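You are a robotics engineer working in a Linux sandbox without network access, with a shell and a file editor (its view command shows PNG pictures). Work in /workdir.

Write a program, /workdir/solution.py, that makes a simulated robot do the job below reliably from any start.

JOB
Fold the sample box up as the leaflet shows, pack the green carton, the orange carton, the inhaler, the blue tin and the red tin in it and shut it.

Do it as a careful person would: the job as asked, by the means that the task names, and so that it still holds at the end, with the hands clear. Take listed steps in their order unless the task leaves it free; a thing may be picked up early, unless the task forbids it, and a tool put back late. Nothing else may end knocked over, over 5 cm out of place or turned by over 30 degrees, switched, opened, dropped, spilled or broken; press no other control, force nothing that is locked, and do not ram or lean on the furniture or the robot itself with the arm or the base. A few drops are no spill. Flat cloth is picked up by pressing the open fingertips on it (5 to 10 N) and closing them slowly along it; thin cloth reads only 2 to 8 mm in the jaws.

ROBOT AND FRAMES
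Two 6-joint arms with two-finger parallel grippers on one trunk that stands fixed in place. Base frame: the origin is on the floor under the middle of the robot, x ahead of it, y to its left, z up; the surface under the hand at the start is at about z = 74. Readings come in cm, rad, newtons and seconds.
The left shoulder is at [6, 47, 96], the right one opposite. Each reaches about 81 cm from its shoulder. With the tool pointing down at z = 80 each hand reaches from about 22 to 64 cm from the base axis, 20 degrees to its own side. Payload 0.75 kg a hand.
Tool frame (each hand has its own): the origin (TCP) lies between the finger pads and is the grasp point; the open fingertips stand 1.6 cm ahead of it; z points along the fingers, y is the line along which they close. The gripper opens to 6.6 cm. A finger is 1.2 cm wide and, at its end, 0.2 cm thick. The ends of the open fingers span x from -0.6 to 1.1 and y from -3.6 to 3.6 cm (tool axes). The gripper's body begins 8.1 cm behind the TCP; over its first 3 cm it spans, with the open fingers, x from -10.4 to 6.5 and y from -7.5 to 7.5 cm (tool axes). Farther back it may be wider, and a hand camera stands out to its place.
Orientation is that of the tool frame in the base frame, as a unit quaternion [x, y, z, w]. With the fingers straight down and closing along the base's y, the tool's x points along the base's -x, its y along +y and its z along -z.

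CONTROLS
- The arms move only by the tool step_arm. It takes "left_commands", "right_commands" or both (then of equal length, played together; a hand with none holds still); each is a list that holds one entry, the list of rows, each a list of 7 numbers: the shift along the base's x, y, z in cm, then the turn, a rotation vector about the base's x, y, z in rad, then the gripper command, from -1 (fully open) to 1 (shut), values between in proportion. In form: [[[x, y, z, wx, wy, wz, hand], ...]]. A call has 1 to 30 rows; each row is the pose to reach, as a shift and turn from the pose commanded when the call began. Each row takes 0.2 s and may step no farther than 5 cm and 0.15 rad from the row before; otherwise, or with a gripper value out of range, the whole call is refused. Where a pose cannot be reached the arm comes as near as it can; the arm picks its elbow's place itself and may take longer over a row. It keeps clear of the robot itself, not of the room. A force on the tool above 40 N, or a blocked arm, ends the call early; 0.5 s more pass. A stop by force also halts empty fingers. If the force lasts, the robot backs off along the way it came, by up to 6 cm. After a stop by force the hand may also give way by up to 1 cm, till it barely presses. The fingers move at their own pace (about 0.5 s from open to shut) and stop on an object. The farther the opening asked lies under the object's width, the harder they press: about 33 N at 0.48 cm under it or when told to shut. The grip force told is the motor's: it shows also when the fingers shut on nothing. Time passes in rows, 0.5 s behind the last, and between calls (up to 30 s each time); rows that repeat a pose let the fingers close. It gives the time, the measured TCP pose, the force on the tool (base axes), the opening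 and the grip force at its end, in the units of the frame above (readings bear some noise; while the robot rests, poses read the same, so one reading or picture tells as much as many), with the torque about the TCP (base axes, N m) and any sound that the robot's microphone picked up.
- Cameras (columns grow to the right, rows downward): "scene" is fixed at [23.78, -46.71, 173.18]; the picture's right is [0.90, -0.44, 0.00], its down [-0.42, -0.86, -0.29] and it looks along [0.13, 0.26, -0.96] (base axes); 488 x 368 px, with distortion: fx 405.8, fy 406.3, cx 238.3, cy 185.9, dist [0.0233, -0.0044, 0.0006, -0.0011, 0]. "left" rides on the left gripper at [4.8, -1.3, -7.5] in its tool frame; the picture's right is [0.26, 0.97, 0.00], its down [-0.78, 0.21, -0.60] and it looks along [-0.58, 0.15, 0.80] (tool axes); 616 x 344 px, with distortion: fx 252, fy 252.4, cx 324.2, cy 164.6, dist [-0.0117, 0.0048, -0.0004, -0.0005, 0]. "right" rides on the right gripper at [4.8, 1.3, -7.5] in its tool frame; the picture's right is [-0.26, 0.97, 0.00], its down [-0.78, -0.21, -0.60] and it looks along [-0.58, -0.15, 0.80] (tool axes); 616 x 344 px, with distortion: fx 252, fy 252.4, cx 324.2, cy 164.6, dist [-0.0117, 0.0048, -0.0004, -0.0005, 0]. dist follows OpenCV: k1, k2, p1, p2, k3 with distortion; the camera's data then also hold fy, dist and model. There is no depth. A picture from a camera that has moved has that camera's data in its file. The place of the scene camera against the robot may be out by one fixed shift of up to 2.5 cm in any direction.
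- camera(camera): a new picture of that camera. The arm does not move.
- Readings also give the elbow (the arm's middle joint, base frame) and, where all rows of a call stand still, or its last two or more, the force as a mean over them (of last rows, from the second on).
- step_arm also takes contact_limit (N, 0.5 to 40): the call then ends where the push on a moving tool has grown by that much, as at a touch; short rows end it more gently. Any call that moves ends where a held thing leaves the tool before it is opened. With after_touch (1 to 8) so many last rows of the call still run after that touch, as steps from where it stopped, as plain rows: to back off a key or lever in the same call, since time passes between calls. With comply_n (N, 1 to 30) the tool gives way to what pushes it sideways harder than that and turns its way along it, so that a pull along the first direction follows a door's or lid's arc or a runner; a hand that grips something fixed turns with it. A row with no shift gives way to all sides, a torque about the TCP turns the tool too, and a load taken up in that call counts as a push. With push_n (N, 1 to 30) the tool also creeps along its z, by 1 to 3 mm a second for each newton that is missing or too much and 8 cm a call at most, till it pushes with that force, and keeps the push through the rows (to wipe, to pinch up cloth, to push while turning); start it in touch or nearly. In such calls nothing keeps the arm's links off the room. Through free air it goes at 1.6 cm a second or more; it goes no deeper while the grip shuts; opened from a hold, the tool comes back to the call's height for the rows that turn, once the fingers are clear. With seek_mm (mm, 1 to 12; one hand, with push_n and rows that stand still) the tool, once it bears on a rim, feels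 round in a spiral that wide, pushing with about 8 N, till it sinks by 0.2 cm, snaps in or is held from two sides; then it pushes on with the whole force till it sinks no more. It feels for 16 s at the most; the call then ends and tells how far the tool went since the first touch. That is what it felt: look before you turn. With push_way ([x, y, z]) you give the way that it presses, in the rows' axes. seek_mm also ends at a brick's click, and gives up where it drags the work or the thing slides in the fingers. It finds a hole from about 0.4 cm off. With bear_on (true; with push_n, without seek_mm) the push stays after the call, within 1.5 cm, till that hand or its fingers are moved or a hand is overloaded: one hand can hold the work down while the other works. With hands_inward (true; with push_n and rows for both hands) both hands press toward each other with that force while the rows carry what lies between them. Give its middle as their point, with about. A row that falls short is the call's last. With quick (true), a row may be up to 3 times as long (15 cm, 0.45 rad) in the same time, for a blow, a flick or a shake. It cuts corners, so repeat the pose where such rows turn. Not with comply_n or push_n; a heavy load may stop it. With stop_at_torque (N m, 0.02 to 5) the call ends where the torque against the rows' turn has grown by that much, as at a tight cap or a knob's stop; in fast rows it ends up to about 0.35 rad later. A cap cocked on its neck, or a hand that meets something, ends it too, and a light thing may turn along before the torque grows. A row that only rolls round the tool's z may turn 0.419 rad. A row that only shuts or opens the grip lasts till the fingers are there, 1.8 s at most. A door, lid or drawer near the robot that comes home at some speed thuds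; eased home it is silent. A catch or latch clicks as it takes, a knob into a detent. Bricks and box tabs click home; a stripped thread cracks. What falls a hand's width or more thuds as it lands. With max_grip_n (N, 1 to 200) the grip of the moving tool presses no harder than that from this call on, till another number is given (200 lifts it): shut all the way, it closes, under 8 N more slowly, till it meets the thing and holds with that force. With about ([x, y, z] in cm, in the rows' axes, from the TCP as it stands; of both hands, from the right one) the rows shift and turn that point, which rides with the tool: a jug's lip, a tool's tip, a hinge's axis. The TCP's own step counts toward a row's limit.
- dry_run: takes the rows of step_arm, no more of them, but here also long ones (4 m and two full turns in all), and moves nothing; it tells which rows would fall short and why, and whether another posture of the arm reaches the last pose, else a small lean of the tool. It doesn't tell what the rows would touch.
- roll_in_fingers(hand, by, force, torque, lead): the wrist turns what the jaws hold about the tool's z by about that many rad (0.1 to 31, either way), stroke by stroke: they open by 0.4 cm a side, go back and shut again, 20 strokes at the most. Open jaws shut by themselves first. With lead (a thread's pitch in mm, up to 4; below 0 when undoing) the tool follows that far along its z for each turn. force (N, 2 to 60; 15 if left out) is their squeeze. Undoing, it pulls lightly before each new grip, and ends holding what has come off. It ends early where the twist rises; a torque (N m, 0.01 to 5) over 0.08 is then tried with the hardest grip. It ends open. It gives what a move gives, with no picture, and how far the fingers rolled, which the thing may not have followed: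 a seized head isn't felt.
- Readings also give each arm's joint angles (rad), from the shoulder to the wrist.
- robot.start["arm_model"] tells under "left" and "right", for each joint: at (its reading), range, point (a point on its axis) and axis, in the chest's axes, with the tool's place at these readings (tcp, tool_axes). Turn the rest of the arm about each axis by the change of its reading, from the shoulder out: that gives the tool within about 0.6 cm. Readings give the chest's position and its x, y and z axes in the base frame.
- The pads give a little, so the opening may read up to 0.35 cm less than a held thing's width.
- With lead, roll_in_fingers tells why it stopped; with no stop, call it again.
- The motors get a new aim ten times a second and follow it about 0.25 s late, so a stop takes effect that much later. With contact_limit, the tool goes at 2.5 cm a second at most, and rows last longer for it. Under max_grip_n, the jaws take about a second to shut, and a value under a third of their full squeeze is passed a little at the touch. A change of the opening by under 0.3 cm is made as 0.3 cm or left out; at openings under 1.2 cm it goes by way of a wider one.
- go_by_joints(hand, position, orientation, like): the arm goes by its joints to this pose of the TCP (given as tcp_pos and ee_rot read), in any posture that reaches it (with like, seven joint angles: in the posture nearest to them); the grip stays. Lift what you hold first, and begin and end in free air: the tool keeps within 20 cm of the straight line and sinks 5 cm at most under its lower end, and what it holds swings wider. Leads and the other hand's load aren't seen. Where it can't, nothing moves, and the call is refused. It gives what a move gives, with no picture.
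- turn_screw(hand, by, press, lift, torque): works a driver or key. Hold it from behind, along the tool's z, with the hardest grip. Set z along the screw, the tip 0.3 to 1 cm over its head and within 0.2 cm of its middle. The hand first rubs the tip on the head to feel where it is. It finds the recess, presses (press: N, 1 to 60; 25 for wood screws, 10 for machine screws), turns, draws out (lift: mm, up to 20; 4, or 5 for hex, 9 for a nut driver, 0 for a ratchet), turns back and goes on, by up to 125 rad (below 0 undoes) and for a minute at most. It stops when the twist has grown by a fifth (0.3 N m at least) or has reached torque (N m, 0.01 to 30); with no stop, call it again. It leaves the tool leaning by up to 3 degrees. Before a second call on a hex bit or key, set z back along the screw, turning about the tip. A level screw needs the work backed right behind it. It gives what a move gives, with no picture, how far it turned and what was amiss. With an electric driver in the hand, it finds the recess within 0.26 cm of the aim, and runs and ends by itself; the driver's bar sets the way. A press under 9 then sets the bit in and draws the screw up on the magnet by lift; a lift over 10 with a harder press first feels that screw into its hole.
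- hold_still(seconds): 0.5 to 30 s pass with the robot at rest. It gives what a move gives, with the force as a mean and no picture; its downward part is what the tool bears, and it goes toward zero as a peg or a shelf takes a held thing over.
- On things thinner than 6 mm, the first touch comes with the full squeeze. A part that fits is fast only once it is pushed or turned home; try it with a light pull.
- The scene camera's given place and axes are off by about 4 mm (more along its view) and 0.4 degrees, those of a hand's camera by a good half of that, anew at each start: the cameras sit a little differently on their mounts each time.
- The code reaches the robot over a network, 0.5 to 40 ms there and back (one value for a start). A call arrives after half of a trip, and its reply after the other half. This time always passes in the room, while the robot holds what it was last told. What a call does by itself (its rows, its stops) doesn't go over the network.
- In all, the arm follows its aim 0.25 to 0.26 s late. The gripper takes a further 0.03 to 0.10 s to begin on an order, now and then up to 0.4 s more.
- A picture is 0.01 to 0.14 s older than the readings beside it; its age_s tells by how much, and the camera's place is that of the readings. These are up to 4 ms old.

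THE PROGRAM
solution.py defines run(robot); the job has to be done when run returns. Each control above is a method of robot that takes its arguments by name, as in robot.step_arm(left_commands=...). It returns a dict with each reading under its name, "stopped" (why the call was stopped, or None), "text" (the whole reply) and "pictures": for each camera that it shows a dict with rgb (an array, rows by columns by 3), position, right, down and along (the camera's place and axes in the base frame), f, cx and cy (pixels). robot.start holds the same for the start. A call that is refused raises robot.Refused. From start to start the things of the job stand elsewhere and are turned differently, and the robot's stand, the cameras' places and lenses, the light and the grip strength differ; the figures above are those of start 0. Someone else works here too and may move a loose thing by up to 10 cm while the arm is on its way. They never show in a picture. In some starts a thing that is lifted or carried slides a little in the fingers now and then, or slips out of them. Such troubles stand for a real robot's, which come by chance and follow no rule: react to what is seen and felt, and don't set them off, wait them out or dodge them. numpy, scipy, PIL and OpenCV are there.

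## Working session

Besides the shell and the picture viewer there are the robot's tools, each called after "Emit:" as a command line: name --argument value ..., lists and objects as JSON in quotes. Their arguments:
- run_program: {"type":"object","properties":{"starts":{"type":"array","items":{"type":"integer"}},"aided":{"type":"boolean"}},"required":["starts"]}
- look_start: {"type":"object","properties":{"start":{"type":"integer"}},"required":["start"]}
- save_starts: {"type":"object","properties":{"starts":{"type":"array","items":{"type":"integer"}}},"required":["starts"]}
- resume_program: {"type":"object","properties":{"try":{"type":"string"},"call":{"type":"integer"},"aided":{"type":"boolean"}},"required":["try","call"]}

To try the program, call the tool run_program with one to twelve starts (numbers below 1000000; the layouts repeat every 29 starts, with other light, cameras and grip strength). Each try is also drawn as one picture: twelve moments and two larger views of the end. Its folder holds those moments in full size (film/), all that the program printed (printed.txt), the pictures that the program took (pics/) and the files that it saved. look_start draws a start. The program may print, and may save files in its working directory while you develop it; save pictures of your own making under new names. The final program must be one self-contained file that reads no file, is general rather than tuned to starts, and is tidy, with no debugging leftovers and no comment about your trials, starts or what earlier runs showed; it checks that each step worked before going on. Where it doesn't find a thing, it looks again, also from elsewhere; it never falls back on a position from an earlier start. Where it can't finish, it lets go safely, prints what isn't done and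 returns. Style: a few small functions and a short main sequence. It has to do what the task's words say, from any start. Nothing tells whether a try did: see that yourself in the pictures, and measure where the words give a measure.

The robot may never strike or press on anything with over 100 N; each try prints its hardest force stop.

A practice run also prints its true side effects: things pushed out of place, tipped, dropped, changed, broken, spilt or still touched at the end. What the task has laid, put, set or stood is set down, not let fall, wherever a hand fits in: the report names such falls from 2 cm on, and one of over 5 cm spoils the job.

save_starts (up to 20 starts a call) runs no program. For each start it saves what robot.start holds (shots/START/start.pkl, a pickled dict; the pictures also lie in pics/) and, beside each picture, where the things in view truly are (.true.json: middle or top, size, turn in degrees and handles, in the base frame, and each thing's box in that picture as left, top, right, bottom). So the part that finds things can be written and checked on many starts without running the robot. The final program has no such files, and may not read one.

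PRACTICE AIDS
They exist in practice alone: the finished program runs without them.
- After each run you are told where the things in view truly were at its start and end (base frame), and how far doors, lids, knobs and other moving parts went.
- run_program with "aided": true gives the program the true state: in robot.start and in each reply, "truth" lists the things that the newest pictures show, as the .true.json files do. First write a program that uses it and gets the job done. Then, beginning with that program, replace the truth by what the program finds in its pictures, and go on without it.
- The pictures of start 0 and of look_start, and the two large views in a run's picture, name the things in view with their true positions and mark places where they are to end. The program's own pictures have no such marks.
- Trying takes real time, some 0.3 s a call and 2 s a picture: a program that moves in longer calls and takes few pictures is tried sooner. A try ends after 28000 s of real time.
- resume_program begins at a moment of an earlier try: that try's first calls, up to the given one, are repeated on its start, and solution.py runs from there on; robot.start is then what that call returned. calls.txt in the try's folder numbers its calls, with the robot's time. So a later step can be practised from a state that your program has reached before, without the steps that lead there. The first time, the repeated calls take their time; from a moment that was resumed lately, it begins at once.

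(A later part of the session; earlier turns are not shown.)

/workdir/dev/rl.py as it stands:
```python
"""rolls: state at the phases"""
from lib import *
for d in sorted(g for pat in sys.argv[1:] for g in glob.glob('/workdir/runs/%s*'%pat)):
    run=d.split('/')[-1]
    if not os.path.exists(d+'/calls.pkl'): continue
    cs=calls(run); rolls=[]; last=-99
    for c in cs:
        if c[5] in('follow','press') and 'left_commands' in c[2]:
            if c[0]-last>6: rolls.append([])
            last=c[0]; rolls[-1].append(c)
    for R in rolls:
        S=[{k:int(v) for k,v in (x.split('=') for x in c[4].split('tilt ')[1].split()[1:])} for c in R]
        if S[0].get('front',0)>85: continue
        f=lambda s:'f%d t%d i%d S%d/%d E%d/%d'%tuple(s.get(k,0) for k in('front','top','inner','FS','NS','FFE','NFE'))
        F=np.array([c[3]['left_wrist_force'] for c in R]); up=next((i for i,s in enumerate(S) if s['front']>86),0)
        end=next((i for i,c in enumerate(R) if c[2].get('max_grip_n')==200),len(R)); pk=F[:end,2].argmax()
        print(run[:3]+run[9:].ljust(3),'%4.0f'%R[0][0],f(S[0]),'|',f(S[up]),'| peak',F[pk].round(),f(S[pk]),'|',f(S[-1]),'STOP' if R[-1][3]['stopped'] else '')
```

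```bash
cd /workdir && cat src/p5.py
```

```text
# ---------------------------------------------------------------- looking, and making room for a step

SIDES = (1, -1)


def tool(z, y, tip, offset=0):
    """The tool pose whose fingers point along z and close along y; tip lies `offset` along y from between their ends."""
    z = unit(z)
    y = unit(y - z * (z @ y))
    R = np.array([np.cross(y, z), y, z]).T
    return pose(R, tip - R @ (TIP + Y * offset))


def jaws(side, tilt, width, x, z=CARD, lean=0):
    """The hand with one fingertip at (x, 0, z) and the other `width` from it, `tilt` degrees above the x axis."""
    c, s = polar(tilt)
    return tool((s, -np.tan(lean * DEG), -c), -side * np.array([c, 0, s]), np.array([x, 0, z]), side * width / 2)


def crease(name, along=0):
    """The frame on the table at a flat panel's crease, x pointing outward."""
    _, point, axis, _ = PANELS[name]
    out = np.cross(Z, axis)
    return pose(np.array([out, np.cross(Z, out), Z]).T, np.array([*point, 0.]) + np.abs(axis) * along)


class Stance:
    """The ways in which an arm can do a step, each given by its extreme tool poses in the box frame."""

    def __init__(self, side, poses, *choices, slack=0):
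        self.side, self.choices, self.slack = side, list(product(*choices)), slack
        self.poses = np.array([poses(*choice) for choice in self.choices])

    def keep(self, wanted):
        self.choices, self.poses = [choice for choice, ok in zip(self.choices, wanted) if ok], self.poses[wanted]

    def room(self, room, B):
        return room.for_hand(SIGN[self.side], B[..., None, None, :, :] @ self.poses) + self.slack

    def spare(self, room, places):
        return batched(lambda B: self.room(room, B).max(-1), places)


class Job:
    """The arms, and what is known of the box and the room."""

    def __init__(self, robot):
        self.robot, self.belief, self.room = robot, Belief(), Room()
        self.right, self.left = Arm(robot, self.belief, 'right'), Arm(robot, self.belief, 'left')
        self.angle, self.box, self.locked, self.views, self.seen = self.belief.angle, self.belief.box, False, [], {}

    def view(self, name):
        return View(name, self.robot.camera(camera=name)['pictures'][name], self.belief)

    def park(self, arm):
        """Out of the other arm's way, with the camera on the box."""
        x, y = self.box()[:2, 3]
        if arm is self.left:
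            arm.travel(pose(rot(X * -15 * DEG) @ rot(Z * -80 * DEG) @ DOWN, (30, y + 37, 98)), over=14)
        else:
            arm.travel(pose(rot(Z * 85 * DEG) @ DOWN, (33, y - 30, 101)), over=22)

    def overlook(self, arm, point, height=15, backs=(9, 5, 0)):
        """Hold the hand upright where its camera sees this point of the box."""
        R, point = rot(Z * heading(arm.goal @ pose(DOWN)) * DEG) @ DOWN, at(self.box(), point)
        home = np.array([6 - point[0], -47 * arm.sign - point[1], 0])
        places = np.array([pose(R, (*point[:2], TABLE + height) + R[:, 0] * back + unit(home) * nearer)
                           for nearer in (0, 4, 8, -4, 12) for back in backs])
        arm.travel(places[np.minimum(self.room.for_hand(arm.sign, places[:, None]), 1).argmax()])

    def look(self, guesses={}):
        """Find the box again, if need be from elsewhere; guesses are the likely angles of the creases just worked on."""
        for least in (0.55, 0.5, 0.3):
            self.views = [self.view(name) for name in ('scene', 'left', 'right')]
            if self.belief.update(self.views, guesses, LOCKED if self.locked else (), least):
                return
            self.release()
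            self.park(self.left)
            self.park(self.right)
        raise Failed('the box cannot be made out')

    def points(self):
        F = self.belief.frames()[EDGES.panel[::5]]
        return at(F, EDGES.point[::5, None])[:, 0]

    def choose(self, stance):
        """The way of doing a step that has room and needs the least roll of the wrist."""
        arm = getattr(self, stance.side)
        roll = np.abs(ik(arm.sign, self.box() @ stance.poses[:, 0])[:, 5] - arm.joints()[5])
        score = np.minimum(stance.room(self.room, self.box()), 1.5) - 0.05 * roll - 0.02 * np.arange(len(roll))
        return stance.choices[score.argmax()]

    def make_room(self, *stances, later=()):
        """Carry the box to where these steps have room, and the later ones too if that can be."""
        for _ in range(2):
            now = min(stance.room(self.room, self.box()).max() for stance in stances)
            plan = now < 0.3 and plan_carry(self, stances, later, now)
            if not plan:
                return
            carry(self, *plan)
            self.look()

    def attempts(self, count, what, done, act, guesses=dict):
        """Act till a step is done. After a failed move the hands let go, and the box is looked at anew."""
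        for _ in range(count):
            if done():
                return
            try:
                act()
            except Failed:
                self.release()
                self.look(guesses())
        need(done(), what)

    def release(self):
        for arm in (self.left, self.right):
            for away in (0, 2, 3):
                with suppress(Failed):
                    if at(arm.pose(), HULL)[:, 2].min() < TABLE + 9:
                        arm.let_go(away)
                    break


def pinches(job):
    """Poses in the box frame for pinching a side wall that stands."""
    return [crease(name, along) @ jaws(side, 0, 0, 2.6 * np.cos(job.angle(name) * DEG), 2.6)
            for name in ('far side', 'near side') if job.angle(name) > 65 for along in (0, -2.5) for side in SIDES]


def plan_carry(job, stances, later, now):
    """The grip and the way to the best place for the box; None if no place is better than the present one."""
    room, start, points = job.room, job.box(), job.points()
    G = np.array(pinches(job) or [jaws(side, 0, OPEN, -OPEN / 2) for side in SIDES])
    B = lying(*lattice(np.arange(24, 47), np.arange(-33, -3, 1.5), np.arange(-35, 36, 5) if pinches(job) else heading(start)))
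    free = batched(lambda some: room.for_box(some, points), B)
    B, free = B[free > 0.3], free[free > 0.3]
    spare = np.min([stance.spare(room, B) for stance in stances] + [free + 1], 0)
    keep = spare > max(now + 0.3, min(spare.max() - 1.5, 0.6))
    if not keep.any():
        return None
    B, free, spare = B[keep], free[keep], spare[keep]
    score = 3 * np.minimum(spare, 2.2) + 0.3 * np.minimum(free, 3) - 0.02 * np.abs(heading(B) - heading(start))
    score -= 0.03 * norm(B[:, :2, 3] - start[:2, 3], axis=1)
    for stance in later:
        ahead = stance.spare(room, B)
        score += 0.5 * np.clip(ahead, -2, 2.2) + (ahead > 0.8)
    for goal in B[np.argsort(-score)[:200]]:
        for via in (between(start, goal, 0.5), lying(goal[0, 3], start[1, 3], heading(goal)),
                    lying(start[0, 3], goal[1, 3], heading(start))):
            way = np.array([between(P, Q, f) for P, Q in ((start, via), (via, goal)) for f in fractions(5)])
            hand = room.for_hand(1, np.r_[[start], way][None] @ G[:, None])
            if room.for_box(way, points).min() > min(0.2, room.for_box(start, points) - 0.2) and hand.max() > -1:
                return G[np.minimum(hand, 2).argmax()], via, goal


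def carry(job, grip, via, goal):
    """Slide the box over the table: by a side wall or, while none stands, with the fingertips pressed on its floor."""
    arm, start = job.right, job.box()
    job.belief.place(max(start, goal, key=lambda B: B[1, 3]), 1)
    job.park(job.left)
    job.belief.place(start, 1)
    arm.travel(shift(0, 0, 3.5) @ start @ grip, 3 if pinches(job) else OPEN)
    if pinches(job):
        arm.move(start @ grip, 0, max_grip_n=200)
        arm.move(via @ grip, goal @ grip, speed=8, holding=True)
        arm.move(3, shift(0, 0, 4) @ goal @ grip, free=True)
    else:
        arm.land(start @ grip)
        arm.press(via @ grip, goal @ grip, force=5, speed=6, rub=4 * unit(goal[:3, 3] - start[:3, 3]))
        arm.move(shift(0, 0, 3) @ arm.goal, free=True)
    job.belief.place(goal, 1)
    job.overlook(arm, (0, 0, 0))


# ---------------------------------------------------------------- the survey at the start

def viewpoints(job, arm, count, rng):
    """Move the arm through varied poses from which its camera sees the blank."""
    for _ in range(20000):
        R = rot((*rng.uniform(-0.6, 0.6, 2) * (1 if arm is job.right else 1.5), 0)) @ rot(Z * rng.uniform(-1.7, 1.7)) @ DOWN
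        sight = R @ (-0.42, -0.15 * arm.sign, 0.9)
        target = at(job.box(), (*rng.uniform(-6, 6, 2), 0)) + Y * (6 if arm is job.left else -2)
        T = pose(R, target - sight * rng.uniform(22, 30) - R @ MOUNT[arm.side][:3, 3])
        turned = norm(rotvec(R @ arm.goal[:3, :3].T))
        if sight[2] < -0.7 and 0.6 < turned < 1.5 and at(T, HULL)[:, 2].min() > TABLE + 8:
            way = np.array(arm.route(T, 8))
            if job.room.for_hand(arm.sign, way[-1:]) > 3 and job.room.for_hand(arm.sign, way[2:]) > 0:
                arm.travel(T, over=8)
                count -= 1
                yield job.view(arm.side)
        if not count:
            return


def calibrate(job, rng):
    """Find the blank and calibrate the arms and cameras on its edges. Gives the views; none if it was hidden or moved."""
    belief = job.belief
    belief.forget()
    job.left.travel(pose(DOWN, (30, 26, 100) + rng.uniform(-2, 2, 3)), over=20)
    job.right.travel(pose(rot(Z * 70 * DEG) @ DOWN, (32, -48, 102) + rng.uniform(-2, 2, 3)), over=20)
    views = [job.view('scene')]
    B, area = find_blank(views, belief, lying(35, -18, 0), 22, range(-45, 46, 5))
    if area < 300:
        return []
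    belief.place(B, 4)
    job.room.leaflet = shift(-2, 0, 0) @ find_leaflet(views)[0]
    belief.fit(views, (10, 7, 4, 3), find_blank(views, belief, B, 5, range(-6, 7, 2))[0])
    for arm, count in ((job.right, 8), (job.left, 6)):
        for view in viewpoints(job, arm, count, rng):
            belief.fit([view], (14, 10, 7, 4, 3, 3), find_blank([view], belief, job.box(), 6, range(-8, 9, 2))[0])
            views.append(view)
        job.park(arm)
        views += [job.view('scene'), job.view(arm.side)]
    first, last = (find_blank([view], belief, job.box(), 12, range(-24, 25, 2))[0] for view in (views[0], views[-2]))
    return views if norm(first[:3, 3] - last[:3, 3]) + 0.2 * abs(heading(first) - heading(last)) < 1.2 else []


def survey(job):
    """Find the blank, the table's edge, the leaflet and the board."""
    room, rng = job.room, np.random.default_rng(1)
    views = calibrate(job, rng) or calibrate(job, rng) or calibrate(job, rng)
    need(views, 'the blank is not to be seen')
    room.edge, room.leaflet = find_edge(views), find_leaflet(views)[0]
    room.board = find_board([view for view in views if view.name == 'scene'] + views[-1:])[0]
    job.belief.update(views[-2:], {}, (), 0.5)
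```

```bash
cd /workdir && cat src/p6.py src/p7.py
```

```text
# ---------------------------------------------------------------- folding a panel up from the table

LOCKED = {'front': 89.5, 'top': 82, 'inner': 97, 'far side': 89.5, 'near side': 89.5, 'far front ear': 90, 'near front ear': 90}


def stroke(arm, C, side, length, angle, most):
    """Hold the card down with one fingertip, catch the panel's edge with the other, and swing it up while closing."""
    def low(tilt, width, x, above=0):
        return C @ jaws(side, tilt, width, x, max(CARD, -width * np.sin(tilt * DEG)) + above), width

    def pivot():
        return at(inv(C) @ arm.pose(), TIP + Y * side * arm.opening() / 2)[0]
    x, tilt = polar(angle) @ (length, CARD / 2) + 0.5 - OPEN, -4.5 if angle < 9 else -0.5
    arm.travel(low(tilt, OPEN, x, 2)[0])
    arm.move(low(tilt, OPEN, x, 1.2), free=True)
    if angle < 9:
        arm.land(low(tilt, OPEN, x)[0])
        arm.press(low(tilt, OPEN, x - 0.4), low(tilt, OPEN, x - 0.8), force=4, speed=3, rub=-5 * C[:3, 0], finger=-side * 3.3, rest=1)
        x = pivot()
        arm.press(low(tilt, OPEN, x), *[low(4.2 * f - 4.7, OPEN - 0.8 * f, x + 0.2 * f) for f in fractions(6)],
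                  force=15, speed=5, max_grip_n=11)
    else:
        arm.land(low(tilt, OPEN, x)[0], finger=side * 3.3)
        x = pivot()
        arm.press(low(0, OPEN, x), low(1, 5.9, x), force=15, speed=3, max_grip_n=11, finger=side * 3.3, rest=2)
    width, x, arm.width = arm.opening(), pivot(), max(0, length * np.cos((most - 47) * DEG))
    with suppress(Failed):
        arm.press(C @ jaws(side, 47, width - 0.8, x), force=15, speed=7, finger=side * width / 2, rest=8, holding=True)
    arm.width, x = arm.opening(), pivot()
    arm.press(low(47, min(OPEN, arm.width + 1), x), low(3, OPEN, x), force=3, finger=side * 3, max_grip_n=200, speed=8)
    arm.move(low(0, OPEN, x, 2), free=True)


def bend_over(arm, C, side, length, angle, most):
    """Hold the card down with one fingertip and lead the standing panel far over with the other, so that it sets upright."""
    back, lever = min(4.8, 5.9 - polar(angle) @ (length, CARD / 2)), 1.7 + 0.3 * length

    def hand(tilt, width, z=CARD):
        return C @ jaws(side, tilt, width, -back, z), width

    def leading(angle):
        d = polar(angle, lever) + polar(angle - 90, CARD / 2) + (back, -CARD / 2)
        return hand(np.arctan2(d[1], d[0]) / DEG, norm(d))
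    way = [leading(a) for a in np.linspace(85, most, 6)]
    arm.travel(hand(0, OPEN, 7)[0])
    arm.move(hand(2, OPEN, 1.5), free=True)
    arm.land(hand(2, OPEN)[0], finger=side * 3)
    arm.press(hand(5, back + 1.2), way[0], force=4, speed=6, finger=side * 3)
    with suppress(Failed):
        arm.press(*way[:4], speed=5, finger=side * 1.5)
        arm.press(*way[3:], force=16 if length > 4.5 else 13, speed=4, rest=12)
    arm.press(way[4], way[2], way[0], hand(10, OPEN), force=3, finger=side * 2, speed=8)
    arm.move(hand(0, OPEN, 2), free=True)


class Panel:
    """A panel that is folded up from the table till it rests at `goal` degrees, being bent to `most` for that.

    Others are the panels that may bend along with it.
    """

    def __init__(self, name, length, goal, most, middle=0, offset=0, others=()):
        self.name, self.length, self.goal, self.most, self.others = name, length, goal, most, others

        def poses(along, side):
            return [self.frame(along) @ T for T in (jaws(side, -4.5, OPEN, length - 6.1, 0.52), jaws(side, 27, 4.5, -0.3),
                                                    jaws(side, 47, 4.5, -0.3), *[jaws(side, tilt, 3, -4.2 * (goal > 70)) for tilt in (30, 44)])]
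        self.frame = lambda along: crease(name, middle + along) @ shift(offset, 0, 0)
        self.stance = Stance('right', poses, (0,) if middle else (0, -2.5, 2.5), SIDES)

    def angle(self, job):
        return job.angle(self.name) + (job.angle('inner') if self.name == 'top' else 0)

    def fold(self, job, later=()):
        def act():
            job.make_room(self.stance, later=later)
            along, side = job.choose(self.stance)
            angle = self.angle(job)
            length = self.length - (0.55 * min(1, angle / 30) if self.name == 'front' else 0)
            (stroke if angle < 13.5 * length else bend_over)(job.right, job.box() @ self.frame(along), side, length, angle, self.most)
            job.overlook(job.right, self.frame(0)[:3, 3])
            job.look(guesses(min(angle + 28, self.goal + 8)))

        def guesses(angle=None):
            angle = job.angle(self.name) if angle is None else angle
            return {self.name: angle, **{name: job.angle(name) for name in self.others}}
        job.attempts(9, f'the {self.name} does not stand', lambda: self.angle(job) >= self.goal, act, guesses)


SIDE_WALLS = [Panel(end + 'side', 4.87, 77, 149, others=(end + 'front ear', end + 'back ear')) for end in ('far ', 'near ')]
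FRONT_WALL = [Panel('top', 5.03, 77, 152, offset=0.34, others=['inner']), Panel('front', 5.55, 37, 135, others=['top'])]
LID_PARTS = [Panel('flap', 3.99, 44, 102), Panel('far wing', 4.06, 89, 172, -20.1), Panel('near wing', 4.06, 89, 172, -20.1)]


# ---------------------------------------------------------------- the ears

def sweep(name, side, f, out=2.6, z=CARD):
    """One fingertip pins the floor while the other, from `out` beside the wall, leads an ear in as f goes from 0 to 1."""
    corner = np.array([1 if 'far' in name else -1, 1 if 'front' in name else -1])

    def spot(angle, r):
        return corner * ((9.15, 6.83) + polar(angle + 90, r))
    pin = spot(142, 3)
    ahead = np.sqrt(OPEN ** 2 - (9.15 + out - abs(pin[0])) ** 2) - 6.83 + abs(pin[1])
    first, far = -np.arctan2(out, ahead) / DEG, np.hypot(out, ahead)
    d = spot(first + (134 - first) * f, far + (3 - far) * min(1, 2 * f) ** 2) - pin
    width = min(OPEN, norm(d))
    return lying(*pin, np.arctan2(d[1], d[0]) / DEG, 0) @ jaws(side, 4 - 40 * max(0, f - 0.8), width, 0, z), width


EARS = {name: Stance('right', lambda side: [sweep(name, side, f)[0] for f in (0, 0.5, 1)], SIDES)
        for name in ('far front ear', 'far back ear', 'near back ear', 'near front ear')}


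def fold_ear(job, name, later):
    panel = SIDE_WALLS['near' in name]
    arm, wall = job.right, panel.name

    def act():
        if job.angle(wall) < 70 and max(map(job.angle, panel.others)) < 30:
            panel.fold(job, later)
        job.make_room(EARS[name], later=later)
        (side,), out = job.choose(EARS[name]), 4.68 * np.cos(job.angle(wall) * DEG) + 2.1 - 0.05 * min(0, job.angle(name))

        def hand(f, z=CARD):
            T, width = sweep(name, side, f, min(out, 4.1), z)
            return job.box() @ T, width
        way = [hand(f) for f in np.linspace(0, 1, 12)]
        arm.travel(hand(0, 6.5)[0])
        arm.settle()
        arm.move(hand(0, 1.2), free=True)
        arm.land(way[0][0], finger=side * 3)
        with suppress(Failed):
            arm.press(*way, force=15, finger=side * 1.5, rest=12, speed=9)
        arm.press(*way[-2:-8:-1], force=4, finger=side * 1.5)
        arm.move(shift(0, 0, 7) @ arm.goal, free=True)
        job.overlook(arm, at(inv(job.box()), arm.goal[:3, 3]))
        job.look({name: 72, wall: 78})
    job.attempts(4, f'the {name} does not stay in', lambda: job.angle(name) > 52, act, lambda: {name: 20, wall: 80})
    with suppress(Failed):
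        job.attempts(1, '', lambda: job.angle(wall) > 76, lambda: straighten(job, wall), lambda: {wall: 80})


def straighten(job, wall):
    """Pinch a side wall that leans out and bend it a little past upright."""
    stance = Stance('right', lambda side: [crease(wall) @ jaws(side, 0, 5, -1.2, 1)], SIDES)
    arm, C, (side,) = job.right, job.box() @ crease(wall), job.choose(stance)
    arm.travel(C @ jaws(side, 0, 5, 4.87 * np.cos(job.angle(wall) * DEG) - 3, 5.5), 5)
    arm.move(C @ jaws(side, 0, 5, -1.2, 1), (C @ jaws(side, 0, 0.3, -0.15, 1), 0.3), 0, C @ jaws(side, 14, 0.3, -0.35, 1), rest=6)
    arm.move((C @ jaws(side, 0, 4, -1.5, 1.5), 4), C @ jaws(side, 0, 4, -1.5, 6.5), free=True)
    job.overlook(arm, crease(wall)[:3, 3])
    job.look({wall: 84})


def fold_walls(job):
    """Leaflet steps 2 to 4: the side walls, the ears, and the front wall with its top creased."""
    steps = [panel.stance for panel in SIDE_WALLS] + list(EARS.values()) + [panel.stance for panel in FRONT_WALL]
    for panel in sorted(SIDE_WALLS, key=lambda panel: -min(0, panel.stance.room(job.room, job.box()).max())):
        panel.fold(job, steps[2:])
    for k, name in enumerate(EARS):
        fold_ear(job, name, steps[3 + k:])
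    for panel in FRONT_WALL:
        panel.fold(job, steps[-1:])


# ---------------------------------------------------------------- rolling the front wall over the ears

ACROSS = lying(0, 0, 90, 0)     # x along v


def leaning(degrees):
    """Fingers that point down, and by so much toward the back of the box."""
    return -np.r_[0, polar(degrees)[::-1]]


def pinning(side):
    return tool(leaning(-35), side * X, np.array([0, -3, 0.45]))


def rolling(lean, side, tilt, width, x, z):
    """Jaws that close along v. As they come upright they lean sideways, which lengthens the arm's reach."""
    return ACROSS @ jaws(side, tilt, width, x, z, lean * np.clip(1.45 + tilt / 25, 0, 1))


PIN = Stance('right', lambda side: [pinning(side)], SIDES)
ROLL = Stance('left', lambda lean, side: [rolling(lean, side, *args) for args in (
    (-45, OPEN, 5.6, 6.4), (-36, 5.5, 2.9, 6.5), (-20, 5, 2.4, 4.9), (2, 1, 6.3, 0.7))], (0, 10, 20), SIDES)


def bear_on(arm, T, width):
    """Hold the floor of the box down till this hand is moved again."""
    arm.travel(T @ shift(0, 0, -8), width)
    arm.settle()
    arm.land(T)
    arm.press(T, force=15, rest=4, bear_on=True)


def roll_over(arm, B, lean, side, start):
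    """Push the front wall upright with one finger and lead the inner wall down behind the ears with the other."""
    def pushing(angle, tilt, width=OPEN, gap=0):
        outer = (7.16, CARD / 2) + polar(angle, 3.6) + polar(angle - 90, CARD / 2) + polar(tilt, gap)
        return B @ rolling(lean, side, tilt, width, *outer - polar(tilt, width)), width

    def leading(angle, tilt, gap=0):
        inner = (6.48, 5.05) + polar(angle, 3.9) + polar(angle - 90, CARD / 2)
        width = (7.3 - inner[0]) / np.cos(tilt * DEG) - gap
        return B @ rolling(lean, side, tilt, width, *inner), width
    first = pushing(start, -42, gap=0.75)[0]
    arm.travel(first @ shift(0, 0, -5), over=12)
    arm.settle()
    for way in ([first], [pushing(a, -43) for a in (start, 58, 70)], [pushing(a, -45) for a in (80, 90)],
                [pushing(90, -47, w) for w in (6, 5.6)], [leading(160, -36)], [leading(175, -27)], [leading(190, -20)],
                [leading(205, -14)], [leading(220, -9, 0.2)]):
        arm.follow(*way, tries=3)


def squeeze_home(arm, B, lean, side):
    """Squeeze the two walls together low down, rocking the fingers till the tabs click into their slots."""
    def hand(tilt, width, z):
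        return B @ rolling(lean, side, tilt, width, 7.3 - width * np.cos(tilt * DEG), z + lean / 100)
    for tilt, width, z in ((-4, 3.9, 1.4), (0, 3.6, 0.65), (0, 2.6, 0.6)):
        arm.follow((hand(tilt, width, z), width))
    arm.follow((hand(0, 1.9, 0.6), 0), tries=1, rest=8, max_grip_n=200)
    for _ in range(6):
        for tilt, z in ((-11, 0.8), (1, 0.6)):
            arm.follow(hand(tilt, arm.opening() - 0.15, z), tries=1, rest=3)
        if arm.clicks >= 2 or arm.opening() < 0.9:
            return True
    return False


def lock_front(job):
    """Leaflet step 5."""
    def act():
        job.make_room(ROLL, PIN)
        way = job.choose(ROLL)
        job.park(job.right)
        job.left.travel(shift(0, 6, 9) @ job.box() @ ROLL.poses[ROLL.choices.index(way), 0], over=14)
        job.look()
        bear_on(job.right, job.box() @ pinning(*job.choose(PIN)), 3)
        roll_over(job.left, job.box(), *way, job.angle('front'))
        job.locked = squeeze_home(job.left, job.box(), *way)
        job.left.let_go()
        job.right.let_go()
        need(job.locked)
        for name, angle in LOCKED.items():
            job.belief.expect(name, angle, 0.5)
        job.park(job.left)
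        job.look({'front': 90})
        job.locked = job.angle('front') > 80
    job.attempts(4, 'the front wall is not locked', lambda: job.locked, act, lambda: {'front': 50, 'top': 72, 'inner': 25})


def crease_lid(job):
    """The folds of leaflet step 7, which are made while the table still backs the lid."""
    for k, panel in enumerate(LID_PARTS):
        panel.fold(job, [p.stance for p in LID_PARTS[k + 1:]])


# ---------------------------------------------------------------- raising the back wall and the lid

def on_lid(back, lid, flap=0, panel='lid'):
    angles = {'back': back, 'lid': lid, 'flap': flap}
    return panel_frames([angles.get(name, 0) * DEG for name in NAMES])[NAMES.index(panel)]


def spreading(end, side, width, z=CARD):
    return lying(6 * end, -9.9, 90 - 9 * end, 0) @ jaws(side, 25, width, 0, z), width


def on_wing(side, back, lid=0):
    return on_lid(back, lid) @ tool(leaning(-45), side * X, np.array([8.6, -19.5, 2]))


def holding_down(side):
    return tool(leaning(23), side * Y, np.array([-4, -1, 0.4]))


SPREAD = {end: Stance('right', lambda side: [spreading(end, side, w)[0] for w in (0.2, OPEN)], SIDES) for end in SIDES}
HOLD = Stance('left', lambda side: [holding_down(side)], [1])
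RAISE = Stance('right', lambda side: [on_wing(side, back, 4) for back in (0, 45, 90)], SIDES)


def spread_ear(job, end):
    """Stand behind a back ear and open the fingers, so that it sets square and lets the back wall come up."""
    name = ('far' if end > 0 else 'near') + ' back ear'

    def act():
        job.make_room(SPREAD[end], later=[*SPREAD.values(), HOLD, RAISE])
        arm, B, (side,) = job.right, job.box(), job.choose(SPREAD[end])
        arm.travel(B @ spreading(end, side, 0.2, 6.5)[0], 0.2)
        arm.settle()
        arm.land(B @ spreading(end, side, 0.2)[0])
        arm.press((B @ spreading(end, side, OPEN)[0], OPEN), force=10, finger=side * 2, speed=4, rest=10)
        arm.press((B @ spreading(end, side, 3)[0], 3), force=4, finger=side * 2, speed=6)
        arm.move(shift(0, 0, 7) @ arm.goal, free=True)
        job.overlook(arm, (6 * end, -7, 0))
        job.belief.expect(name, 86, 3)
        job.look()
    job.attempts(3, f'the {name} is in the way', lambda: job.angle(name) > 79, act)


def raise_lid(job):
    """Leaflet step 6: with the floor held down, the lid is led up by a wing till the back wall stands."""
    def act():
        job.make_room(RAISE, HOLD, later=(*SLOTS.values(), LOWER, TUCK))
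        arm, B, (side,) = job.right, job.box(), job.choose(RAISE)
        first = B @ on_wing(side, job.angle('back'), job.angle('lid'))
        arm.travel(first @ shift(0, 0, -5), 3)
        bear_on(job.left, B @ holding_down(1), 0.2)
        arm.settle()
        arm.move(first, 0, max_grip_n=200)
        arm.move(*[B @ on_wing(side, back, 4) for back in range(10, 81, 10) if back > job.angle('back')], speed=8, holding=True)
        arm.follow(B @ on_wing(side, 90, 4), holding=True, rest=7)
        arm.move(*[B @ on_wing(side, back, 95 - back) for back in (80, 70, 60, 50, 40, 28)], speed=8, rest=12)
        arm.move(B @ on_wing(side, 34, 50), B @ on_wing(side, 40, 33), speed=8)
        arm.move(3, arm.goal @ shift(0, 0, -6))
        job.left.let_go()
        job.park(job.left)
        job.park(arm)
        job.look({'back': 42, 'lid': 20})
    for end in SIDES:
        spread_ear(job, end)
    job.attempts(3, 'the back wall does not stand', lambda: job.angle('back') > 30, act, lambda: {'back': 20, 'lid': 5})


# ---------------------------------------------------------------- shutting

def lid_spot(back, lid, gap=0):
    return at(on_lid(back, lid), (0, -16.24, -0.25 - gap))


def pushing_lid(side, back, lid, gap=0):
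    return tool(leaning(-55 + max(0, back + lid - 70) / 3), side * X, lid_spot(back, lid, gap))


def astride(side, lid, behind=-7.5, width=None):
    """One fingertip on the lid and the other behind the back wall, or, with a width given, still above it."""
    d = lid_spot(90, lid)[1:] - (behind, 4.1)
    lean, width = (25, width) if width else (np.arctan2(d[1], d[0]) / DEG, norm(d))
    return tool(leaning(-lean), side * Y, lid_spot(90, lid), side * width / 2), width


def fronting(side, v, z):
    return tool(leaning(45), side * X, np.array([0, v, z]))


def on_flap(side, lid, flap, gap=0):
    return fronting(side, *at(on_lid(90, lid, flap, 'flap'), (0, -27.56, -0.25 - gap))[1:])


LOWER = Stance('right', lambda side, turned: [pushing_lid(side, 42, 20), pushing_lid(side, 90, 55), astride(turned, 55, width=0.2)[0],
                                              astride(turned, 62)[0], astride(turned, 92)[0]], SIDES, SIDES)
TUCK = Stance('left', lambda side: [fronting(side, 10.5, 4), fronting(side, 7.5, 4), on_flap(side, 66, 108)], SIDES)


def lower_lid(job, side, turned):
    """Push the lid over till its wings are in, and end astride its crease."""
    arm, B, back, lid = job.right, job.box(), job.angle('back'), job.angle('lid')
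    first = B @ pushing_lid(side, back, lid, 1)
    arm.travel(shift(*-5 * B[:3, 1]) @ first, 0.2, over=23)
    arm.move(first, free=True)
    arm.settle()
    for angles in ((back, lid), (65, lid + 3), (90, min(lid + 10, 50)), (90, 55)):
        arm.follow(B @ pushing_lid(side, *angles))
    arm.move(*[(B @ astride(turned, 55, width=w)[0], w) for w in (0.2, 6.4)], speed=8)
    for behind in (-8.2, -7.5):
        T, width = astride(turned, 62, behind)
        arm.follow((B @ T, width))


def tuck_flap(job, side, turned):
    """Bend the flap back with the left hand while the right lowers the lid, and push the lid home."""
    left, right, B = job.left, job.right, job.box()

    def lower(lid):
        T, width = astride(turned, lid)
        right.follow((B @ T, width), speed=5)
    left.move(B @ fronting(side, 10.5, 5), B @ fronting(side, 10.5, 10.5), B @ on_flap(side, 62, job.angle('flap'), 1.2), free=True)
    left.settle()
    left.follow(B @ on_flap(side, 62, 85), speed=5)
    for lid, flap in ((66, 108), (71, 108), (76, 104)):
        left.follow(B @ on_flap(side, lid, flap), speed=5)
        lower(lid)
    left.move(left.goal @ shift(0, 0, -2), speed=5)
    for lid in (84, 93):
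        lower(lid)
    right.move(OPEN, shift(*Z - 0.3 * B[:3, 1]) @ right.goal)
    right.move(shift(*8 * Z - 4 * B[:3, 1]) @ right.goal, free=True)


def shut_lid(job):
    """Leaflet step 8."""
    def act():
        job.make_room(LOWER, TUCK)
        (side,), (push, turned), B = job.choose(TUCK), job.choose(LOWER), job.box()
        job.left.travel(B @ fronting(side, 9.5, 4), over=10)
        job.left.settle()
        job.left.move(B @ fronting(side, 7.5, 4), speed=5)
        lower_lid(job, push, turned)
        tuck_flap(job, side, turned)
        job.park(job.left)
        job.overlook(job.right, (0, 0, 0), 22)
        job.belief.expect('flap', 88, 3)
        job.look({'back': 88, 'lid': 92})
    job.attempts(3, 'the lid does not stay shut', lambda: job.angle('back') + job.angle('lid') > 174, act,
                 lambda: {'back': 45, 'lid': 45})
```

```bash
cd /workdir && cat src/p8.py src/p9.py; cat dev/harness.py
```

```text
# ---------------------------------------------------------------- packing

LEANS = np.arange(-40, 41, 10)
FINGERS = np.array([(0.2 + x * (0.65 + 0.42 * back), y * (0.2 + 0.47 * back), 1.6 - back)
                    for back in np.arange(0, 9.1, 0.5) for x in SIDES for y in SIDES])


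def gripping(sample, spin, lean, tilt=0):
    """The tool pose, in a sample's frame, with the open fingers astride it and touching what it lies on."""
    R = rot(X * tilt * DEG) @ rot(Y * lean * DEG)
    tip = (-lean / 50, 0, 0.75 * np.sin(abs(lean) * DEG) + OPEN / 2 * np.sin(abs(tilt) * DEG))
    return lying(*sample.grip, spin, 0) @ pose(R, tip) @ tool(-Z, Y, 0)


def in_slot(sample, yaw):
    return lying(*sample.slot, yaw, CARD + 0.55)


def outside(P):
    """How far points (box frame) lie outside the walls."""
    return np.maximum(np.abs(P[..., 0]) - 9.15, np.abs(P[..., 1]) - 6.7)


def box_gap(T, width):
    """The room that the hand has, at poses in the box frame, from the walls and the raised lid."""
    P = at(T, np.r_[FINGERS + np.sign(FINGERS) * Y * width / 2, HULL[2:]])
    ring = outside(P)
    walls = np.maximum(ring * np.sign(ring[..., :4].mean(-1, keepdims=True)) - 0.2, P[..., 2] - 5.2)
    lid = np.max([P[..., 1] + 6.7 + 0.35 * P[..., 2], np.abs(P[..., 0]) - 10, P[..., 2] - 20], 0)
    return np.minimum(walls, lid).min(-1)


def slot_stance(sample):
    """The ways of setting a sample down in its place that keep the hand off the walls."""
    yaws = range(0, 360, 30) if sample.round else (90, -90)
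    stance = Stance('left', lambda spin, lean, yaw: [in_slot(sample, yaw) @ gripping(sample, spin, lean)],
                    [0] if sample.round else (0, 180), LEANS[1:-1], yaws, slack=0.9)
    stance.keep(box_gap(stance.poses[:, 0], sample.width + 0.3) > -0.45)
    return stance


SLOTS = {sample.name: slot_stance(sample) for sample in SAMPLES}


def plan_packing(job, sample, T):
    """The grip on a sample that lies at T, and the pose (box frame) in which the hand sets it down."""
    def worth(spare):
        return np.minimum(spare, 1.5) + 3 * np.minimum(spare, 0)
    room, B, slot = job.room, job.box(), SLOTS[sample.name]
    ways = ([0], LEANS, range(0, 360, 20), [0]) if sample.round else ((0, 180), LEANS, range(-20, 21, 10), range(-18, 19, 9))
    spin, lean, skew, tilt = lattice(*ways)
    picks = np.array([T @ gripping(sample, *args) for args in zip(spin + skew, lean, tilt)])
    raised = shift(0, 0, 1.5) @ picks
    pick = np.minimum(room.for_hand(-1, raised[:, None]), box_gap(inv(B) @ raised, sample.width + 1.5)) + 0.7
    pick = worth(pick) - 0.015 * np.abs(lean) - 0.006 * tilt ** 2 - 0.05 * np.abs(skew) * (not sample.round)
    place = worth(slot.room(room, B)) + np.minimum(box_gap(slot.poses[:, 0], sample.width + 0.3), 0.5)
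    end_spin, end_lean, _ = np.transpose(slot.choices)
    roll = np.abs(ik(-1, picks)[:, None, 5] - ik(-1, B @ slot.poses[:, 0])[:, 5])
    score = pick[:, None] + place - 0.003 * (lean[:, None] - end_lean) ** 2 - 99 * (spin[:, None] != end_spin) - 0.1 * roll
    i, j = np.unravel_index(score.argmax(), score.shape)
    job.debug = (lean[i], skew[i], tilt[i], end_lean[j], round(pick[i], 1), round(place[j], 1), round(roll[i, j], 1))
    return inv(T) @ picks[i], slot.poses[j, 0]


def searches(job, T):
    """The latest views, and then the left hand's and the scene's from above T and from other places over the table."""
    yield from sorted(job.views, key=lambda view: view.name != 'left')
    for p in (T[:2, 3], *at(job.room.board, (Y * 8, Y * -8))[:, :2], job.box()[:2, 3], (50, 0), (32, 25)):
        job.overlook(job.left, at(inv(job.box()), (*p, TABLE)), 22, (3, 0, 7))
        job.views = [job.view('left'), job.view('scene')]
        yield from job.views


def locate(job, sample):
    """Find a sample, first near where it was last seen."""
    last = job.seen.get(sample.name, job.room.board)
    for k, view in enumerate(searches(job, last)):
        T, quality = sample.find(view, last if k < 5 else lying(45, 5, 0), 15 if k < 5 else 35, job.room)
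        if quality > 0.2:
            job.seen[sample.name] = T
            return T
    raise Failed(f'the {sample.name} is not to be seen')


def approach(job, sample):
    """Bring the open hand over a sample till its camera finds it where it was expected."""
    arm, T = job.left, locate(job, sample)
    for _ in range(5):
        grip, place = plan_packing(job, sample, T)
        arm.travel(T @ grip @ shift(0, 0, -6), OPEN)
        job.views, last = [job.view('left'), job.view('scene')], T
        T = locate(job, sample)
        T = T @ lying(0, 0, (heading(last) - heading(T)) * sample.round, 0)
        if np.abs(at(T, sample.points) - at(last, sample.points)).max() < 1.5:
            return T @ grip, place
    raise Failed(f'the {sample.name} cannot be made out')


def haul(job, T):
    """The way to T: low over the table, and just high enough over the box's walls."""
    way = job.left.route(T, 4.4)[:-1]
    way = way[:1] + [between(A, B, f) for A, B in zip(way, way[1:]) for f in fractions(4)]
    rise = [TABLE + np.interp(outside(at(inv(job.box()) @ P, TIP)), (5, 11), (7.5, 4.4)) - at(P, HULL)[:, 2].min() for P in way]
    return [shift(0, 0, max(0, up)) @ P for P, up in zip(way, rise)]


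def packed(job, sample):
    """Whether it was seen in the box, clear of where the lid's wings and flap come down."""
    P = at(inv(job.box()) @ job.seen.get(sample.name, job.room.board), sample.points)
    return np.abs(P[:, 0]).max() < 8.5 and -7.5 < P[:, 1].min() and P[:, 1].max() < 5.7


def take(arm, sample, T):
    """Feel for what the sample lies on, lift the fingertips a little, and grip."""
    arm.move((T @ shift(0, 0, -2.8), min(OPEN, sample.width + 3)), free=True)
    arm.settle()
    arm.land(T)
    arm.move(shift(0, 0, arm.pose()[2, 3] - T[2, 3] + 0.4 - 2.3 * abs(T[2, 1])) @ T, free=True)
    arm.move(0, max_grip_n=20, rest=3)
    need(abs(arm.opening() - sample.width) < 0.7)


def pack(job, sample):
    def act():
        arm, (pick, place) = job.left, approach(job, sample)
        take(arm, sample, pick)
        T = job.box() @ place
        arm.move(*haul(job, T), free=True, holding=True)
        need(abs(arm.opening() - sample.width) < 0.7)
        arm.settle()
        arm.move(T, speed=6, holding=True)
        job.seen[sample.name] = job.box() @ in_slot(sample, 90)
        arm.move(sample.width + 0.6, max_grip_n=200, rest=2)
        arm.move(T @ shift(0, 0, -3), shift(0, 0, 5) @ T @ shift(0, 0, -3), free=True)
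        job.overlook(arm, (0, 0, 0), 17)
        job.look()
        locate(job, sample)
    job.attempts(5, f'the {sample.name} is not in the box', lambda: packed(job, sample), act)


def pack_all(job):
    job.make_room(*SLOTS.values(), later=(LOWER, TUCK))
    job.park(job.right)
    job.room.load = 0
    for _ in range(2):
        for sample in SAMPLES:
            pack(job, sample)
        for sample in SAMPLES:
            locate(job, sample)
    need(all(packed(job, sample) for sample in SAMPLES), 'not all of the samples lie in the box')


# ---------------------------------------------------------------- the job

STEPS = (('find the things', survey), ('fold the walls', fold_walls), ('lock the front wall', lock_front),
         ('crease the lid', crease_lid), ('raise the lid', raise_lid), ('pack the samples', pack_all),
         ('shut the lid', shut_lid))


def run(robot):
    job = Job(robot)
    for k, (_, step) in enumerate(STEPS):
        try:
            step(job)
        except (Failed, robot.Refused) as error:
            job.release()
            print(f'Stopped, as {error}. Not done: ' + ', '.join(name for name, _ in STEPS[k:]))
            return


# ================================================================ DEV HARNESS
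import pickle, time, sys, os, traceback, copy, resource
np.set_printoptions(precision=2, suppress=True, linewidth=170)
TRUE = {'front': 'front wall', 'top': 'wall top', 'inner': 'inner wall', 'back': 'back wall', 'lid': 'lid', 'flap': 'lid flap'}
for _a, _b in (('far', 'left'), ('near', 'right')):
    TRUE.update({_a + ' side': _b + ' side', _a + ' front ear': _b + ' front ear', _a + ' back ear': _b + ' back ear', _a + ' wing': _b + ' lid wing'})
SHORT = {n: ''.join(w[0] for w in n.split()).upper() if ' ' in n else n for n in TRUE}
LOG = None


def log(*a):
    print(*a, file=LOG, flush=True)


def xyw(T):
    return '(%.1f %.1f %.1f)' % (T[0, 3], T[1, 3], heading(T))


class Proxy:
    def __init__(s, robot):
        s._r, s.start, s.Refused, s.t, s.truth, s.pics = robot, robot.start, robot.Refused, robot.start.get('t', 0), {}, []
        s.calls, s.fresh = open('calls.pkl', 'wb'), {}
        s.note(robot.start)

    def note(s, r):
        s.t = r.get('t', s.t)
        for t in r.get('truth') or []:
            s.truth[t['name'].replace('sample box ', '')] = t
            s.fresh[t['name'].replace('sample box ', '')] = s.t

    def __getattr__(s, name):
        f = getattr(s._r, name)

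        def call(**kw):
            r = f(**kw)
            s.note(r)
            if name == 'camera':
                p = dict(r['pictures'][kw['camera']])
                p['png'] = cv2.imencode('.png', p.pop('rgb'))[1]
                s.pics.append((kw['camera'], p))
            else:
                pickle.dump((s.t, name, kw, {k: v for k, v in r.items() if k not in ('pictures', 'truth', 'arm_model')}, brief(s), sys._getframe(2).f_code.co_name), s.calls)
                s.calls.flush()
                ex = [l[:150] for l in r['text'].split('\n') if 'reach' in l or l.startswith('heard')]
                if r.get('stopped') or ex:
                    log('   ! %.1f' % s.t, re.sub(r'stopped in |; the commanded.*|\(the readings.*| on the tool passed its limit', '', r.get('stopped') or '')[:110], *[e.replace('hand out of reach, approached as far as the arm can', 'reach') for e in ex], '<', ' '.join(sys._getframe(k).f_code.co_name for k in (2, 3, 4)))
            return r
        return call


def tbox(robot):
    b = robot.truth.get('sample box')
    if b:
        yaw = (b['yaw'] - 180) * DEG
        ax = [robot.truth[n] for n in ('front wall', 'back wall', 'left side', 'right side') if robot.fresh.get(n) == robot.fresh['sample box']]
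        if ax:
            yaw += (np.arctan2(ax[0]['axis'][1], ax[0]['axis'][0]) - yaw + np.pi / 4) % (np.pi / 2) - np.pi / 4
        return lying(*b['centre'][:2], yaw / DEG)


def brief(robot):
    B = tbox(robot)
    if B is None:
        return ''
    return xyw(B) + ' tilt %s ' % robot.truth['sample box']['tilt'] + ' '.join('%s=%.0f' % (SHORT[n], robot.truth[m]['now']) for n, m in TRUE.items() if m in robot.truth and abs(robot.truth[m]['now']) > 0.5)


def compare(job):
    robot, B = job.robot, tbox(job.robot)
    s = xyw(job.box())
    if B is None:
        return s + ' ' + ' '.join('%s=%.0f' % (SHORT[n], job.angle(n)) for n in TRUE if abs(job.angle(n)) > 1)
    s += ' off ' + xyw(inv(B) @ job.box())
    for n, m in TRUE.items():
        if m in robot.truth and (abs(robot.truth[m]['now']) > 1 or abs(job.angle(n)) > 1):
            d = job.angle(n) - robot.truth[m]['now']
            s += ' %s=%.0f' % (SHORT[n], robot.truth[m]['now']) + ('(%+.0f)' % d + '*' * int(abs(d) > 8) if abs(d) > 2.5 else '')
    return s


def state(job):
    d = {k: v for k, v in job.__dict__.items() if k not in ('robot', 'belief', 'room', 'right', 'left', 'angle', 'box', 'views')}
    arms = {a.side: {k: ({q: w for q, w in v.items() if q not in ('pictures', 'truth', 'text', 'arm_model')} if k == 'reading' else v)
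                     for k, v in a.__dict__.items() if k not in ('robot', 'belief')} for a in (job.right, job.left)}
    return copy.deepcopy(dict(job=d, arms=arms, belief=job.belief.__dict__, room=job.room.__dict__, t=job.robot.t, step=CURRENT[0], truth=job.robot.truth, fresh=job.robot.fresh))


def restore(job, d):
    job.__dict__.update(d['job']); job.belief.__dict__.update(d['belief']); job.room.__dict__.update(d['room'])
    job.right.__dict__.update(d['arms']['right']); job.left.__dict__.update(d['arms']['left'])


def record(job, kind, before, args):
    with open('looks.pkl', 'ab') as f:
        pickle.dump(dict(kind=kind, before=before, after=state(job), args=args, pics=job.robot.pics), f)
    job.robot.pics = []


CURRENT = [0]
_look = Job.look


def _logged_look(job, *a, **k):
    before, t0 = state(job), time.process_time()
    if CURRENT[0]:
        job.robot.pics = []
    out = _look(job, *a, **k)
    log('look %.1f' % job.robot.t, compare(job), '| %.2f' % getattr(job.belief, 'share', 0) + ' again' * (len(job.robot.pics) > 3 and CURRENT[0] > 0))
    if CONFIG.get('rescue') and CURRENT[0]:
        robot, B = job.robot, tbox(job.robot)
        E = inv(B) @ job.box()
        if norm(E[:2, 3]) > 1.6 or abs(heading(E)) > 4:
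            log('  RESCUE box'); job.belief.place(B, 0.3)
        for n, m in TRUE.items():
            if m in robot.truth and robot.fresh[m] > robot.t - 12 and abs(job.angle(n) - robot.truth[m]['now']) > 9:
                log('  RESCUE', n); job.belief.expect(n, robot.truth[m]['now'], 2)
    if CURRENT[0]:
        record(job, 'look', before, (a, k))
    return out


_locate = locate


def locate(job, sample):
    before = state(job)
    T = _locate(job, sample)
    t = job.robot.truth.get(sample.name)
    if CURRENT[0]:
        log('  locate %.1f' % job.robot.t, sample.name, xyw(T), 'in box', xyw(inv(job.box()) @ T), *(['off', xyw(inv(lying(*t['centre'][:2], t['yaw'])) @ T), 'z', t['centre'][2], 'tilt', t['tilt']] if t else []))
        record(job, 'locate', before, sample.name)
    return T


_take = take


def take(arm, sample, T):
    log('> take', sample.name, JOB[0].debug)
    try:
        _take(arm, sample, T)
    finally:
        log('  opening', arm.opening(), 'dz %.2f' % (arm.pose()[2, 3] - T[2, 3]))


JOB = []


Job.look = _logged_look


def _trace(name, show):
    f = globals().get(name)

    def g(*a, **k):
        log('>', name, show(*a))
        try:
            return f(*a, **k)
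        except Failed as e:
            log('  FAILED in', name, e)
            raise
    if f:
        globals()[name] = g


_trace('stroke', lambda arm, C, side, length, angle, most: 'side %d len %.1f from %.0f' % (side, length, angle))
_trace('bend_over', lambda arm, C, side, length, angle, most: 'side %d len %.1f from %.0f' % (side, length, angle))
_trace('carry', lambda job, grip, via, goal: xyw(goal))
for _n in ('fold_ear', 'straighten', 'spread_ear'):
    _trace(_n, lambda job, name, *a: name)
for _n in ('roll_over', 'squeeze_home', 'lower_lid', 'tuck_flap', 'bear_on'):
    _trace(_n, lambda *a: '')


def run(robot):
    global LOG
    LOG = open('log.txt', 'w')
    robot = Proxy(robot)
    job, first = Job(robot), 0
    JOB.append(job)
    if CONFIG.get('resume'):
        best = None
        import glob
        for folder in [g for pat in str(CONFIG['resume']).split(',') for g in glob.glob('/workdir/runs/%s*/looks.pkl' % pat)]:
            with open(folder, 'rb') as f:
                try:
                    while True:
                        d = pickle.load(f)['after']
                        d['miss'] = abs(d['t'] - robot.t) + sum(norm(np.array(d['arms'][a]['reading'][a + '_joint angles']) - robot.start[a + '_joint angles']) for a in SIGN) * 20
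                        d['folder'] = folder
                        if best is None or d['miss'] <= best['miss']:
                            best = d
                except (EOFError, pickle.UnpicklingError):
                    pass
        restore(job, best)
        robot.truth = {**best['truth'], **robot.truth}; robot.fresh = {**best['fresh'], **robot.fresh}
        first = CONFIG.get('first', max(1, best['step']))
        log('resumed', best['folder'].split('/')[-2], round(best['miss'], 2), best['t'], robot.t, first)
        CURRENT[0] = first
        record(job, 'resume', state(job), None)
    try:
        if 'patch' in CONFIG:
            exec(CONFIG['patch'], globals(), dict(job=job))
        for k, (name, step) in enumerate(STEPS):
            if first <= k <= CONFIG.get('last', 99):
                CURRENT[0] = k
                log('==', name, '%.0f' % robot.t)
                before = state(job)
                step(job)
                if k == 0:
                    record(job, 'survey', before, None)
                    log('leaflet', xyw(job.room.leaflet), 'board', xyw(job.room.board), compare(job), 'edge', job.room.edge, 'calib', job.belief.x[:6] / DEG, job.belief.x[12:18] / DEG)
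        log('DONE %.0f' % robot.t)
    except (Failed, robot.Refused) as error:
        log('STOPPED', error, '%.0f' % robot.t, traceback.format_exc().split('\n')[-4].strip()[:100])
        job.release()
    except Exception:
        log('CRASH', traceback.format_exc())
    log('cpu %.0f mem %.0f' % (time.process_time(), resource.getrusage(0).ru_maxrss / 1024))
```

```bash
cd /workdir/dev && python rl.py 080 2>&1 | cut -c1-220 | head -70; cat cl.py | head -40
```

```text
0800    631 f45 t63 i3 S81/75 E78/73 | f87 t57 i3 S81/74 E98/103 | peak [ 1.  5. 12.] f91 t67 i16 S81/84 E104/112 | f90 t70 i105 S81/89 E90/90 
0800    793 f50 t48 i61 S82/82 E80/80 | f88 t47 i53 S82/82 E92/92 | peak [-5. 14.  9.] f91 t49 i53 S82/84 E96/96 | f90 t81 i100 S82/89 E90/90 
08011   580 f41 t66 i2 S78/74 E74/69 | f87 t58 i2 S74/70 E103/105 | peak [-2. 12. 27.] f93 t58 i27 S74/83 E116/118 | f91 t70 i21 S74/86 E106/108 STOP
08011   630 f51 t68 i14 S78/78 E78/78 | f87 t57 i13 S77/78 E103/103 | peak [-3. 12. 30.] f91 t38 i66 S84/78 E103/103 | f88 t87 i62 S89/78 E90/90 STOP
08011   681 f51 t60 i33 S78/78 E78/78 | f90 t49 i31 S79/78 E105/105 | peak [ 1.  6. 16.] f91 t39 i62 S83/78 E100/100 | f90 t82 i99 S89/89 E90/90 
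08014   656 f45 t8 i65 S80/74 E77/73 | f89 t6 i65 S80/71 E92/99 | peak [-6. 16. 29.] f94 t12 i74 S80/78 E111/111 | f89 t8 i76 S80/79 E89/89 STOP
08014   702 f53 t7 i82 S78/78 E79/79 | f90 t7 i73 S78/76 E95/97 | peak [-3. 15. 24.] f93 t12 i78 S78/79 E107/107 | f83 t8 i83 S78/79 E88/88 STOP
08014   754 f52 t8 i81 S79/78 E79/79 | f89 t7 i74 S79/76 E93/95 | peak [ 0. 10. 17.] f91 t8 i91 S79/80 E95/95 | f90 t58 i121 S79/88 E90/90 
08014   823 f52 t28 i79 S79/79 E79/79 | f89 t24 i70 S79/79 E91/93 | peak [-6. 20. 15.] f91 t18 i95 S79/81 E92/92 | f80 t5 i111 S79/86 E88/88 
08025   678 f45 t65 i2 S76/80 E73/78 | f87 t60 i2 S76/77 E105/101 | peak [-5. 10. 25.] f92 t61 i29 S76/85 E112/112 | f92 t57 i38 S76/85 E112/112 STOP
08025   725 f51 t71 i17 S83/81 E81/80 | f88 t61 i16 S82/81 E99/104 | peak [-3.  9. 12.] f91 t59 i16 S83/81 E99/103 | f90 t82 i98 S90/81 E90/90 
0805    560 f30 t73 i4 S80/72 E68/74 | f89 t58 i4 S80/72 E108/108 | peak [-6. 14. 25.] f92 t62 i28 S80/85 E111/112 | f91 t62 i32 S80/86 E111/112 STOP
0805    608 f51 t69 i16 S80/78 E79/78 | f89 t58 i14 S80/77 E104/108 | peak [-2. 10. 18.] f91 t57 i39 S80/85 E102/106 | f90 t83 i98 S80/89 E90/90 
"""cl.py RUN t0 t1 [crease] : calls with the fingertips in the (true box) crease frame"""
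from lib import *
run,t0,t1=sys.argv[1],float(sys.argv[2]),float(sys.argv[3])
C=crease(sys.argv[4]) if len(sys.argv)>4 else np.eye(4)
recs=records(run); st=min(recs,key=lambda r:abs(r['after']['t']-t0))['after']; b=belief_of(st)
tb=st['truth']['sample box']; old={}
for t,name,kw,r,br,who in calls(run):
    if not t0<=t<=t1: continue
    side='left' if 'left_commands' in kw else 'right'
    m=re.match(r'\((\S+) (\S+) (\S+)\) tilt (\S+) (.*)',br)
    if m:
        B=lying(*map(float,m.groups()[:3])); new=dict(x.split('=') for x in m[5].split())
        if 'off' not in old: old['off']=inv(B)@b.box()
        ch=' '.join('%s=%s'%kv for kv in new.items() if old.get(kv[0])!=kv[1]); old.update(new); B=B@old['off']
    else: B,ch=b.box(),''
    T=inv(B@C)@fk(SIGN[side],np.delete(r[side+'_joint angles'],2)+b.x[Belief.JOINTS[side]]); w=r[side+'_gripper_width']
    f=lambda p:'(%.1f %.1f %.1f)'%tuple(p)
    o={k:v for k,v in kw.items() if 'commands' not in k and k!='push_way'}
    print('%.1f'%t,side[0],who[:8],'n%d'%len(kw[side+'_commands'][0]),' '.join('%s=%s'%(k[:4],v) for k,v in o.items()),f(at(T,TIP-Y*w/2)),f(at(T,TIP+Y*w/2)),'w%.2f g%.0f'%(w,r[side+'_grip_force']),'F(%.0f %.0f %.0f)'%tuple((B@C)[:3,:3].T@r[side+'_wrist_force']),m and '[%s %s %s t%s]'%m.groups()[:4],ch,'STOP' if r['stopped'] else '')
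```

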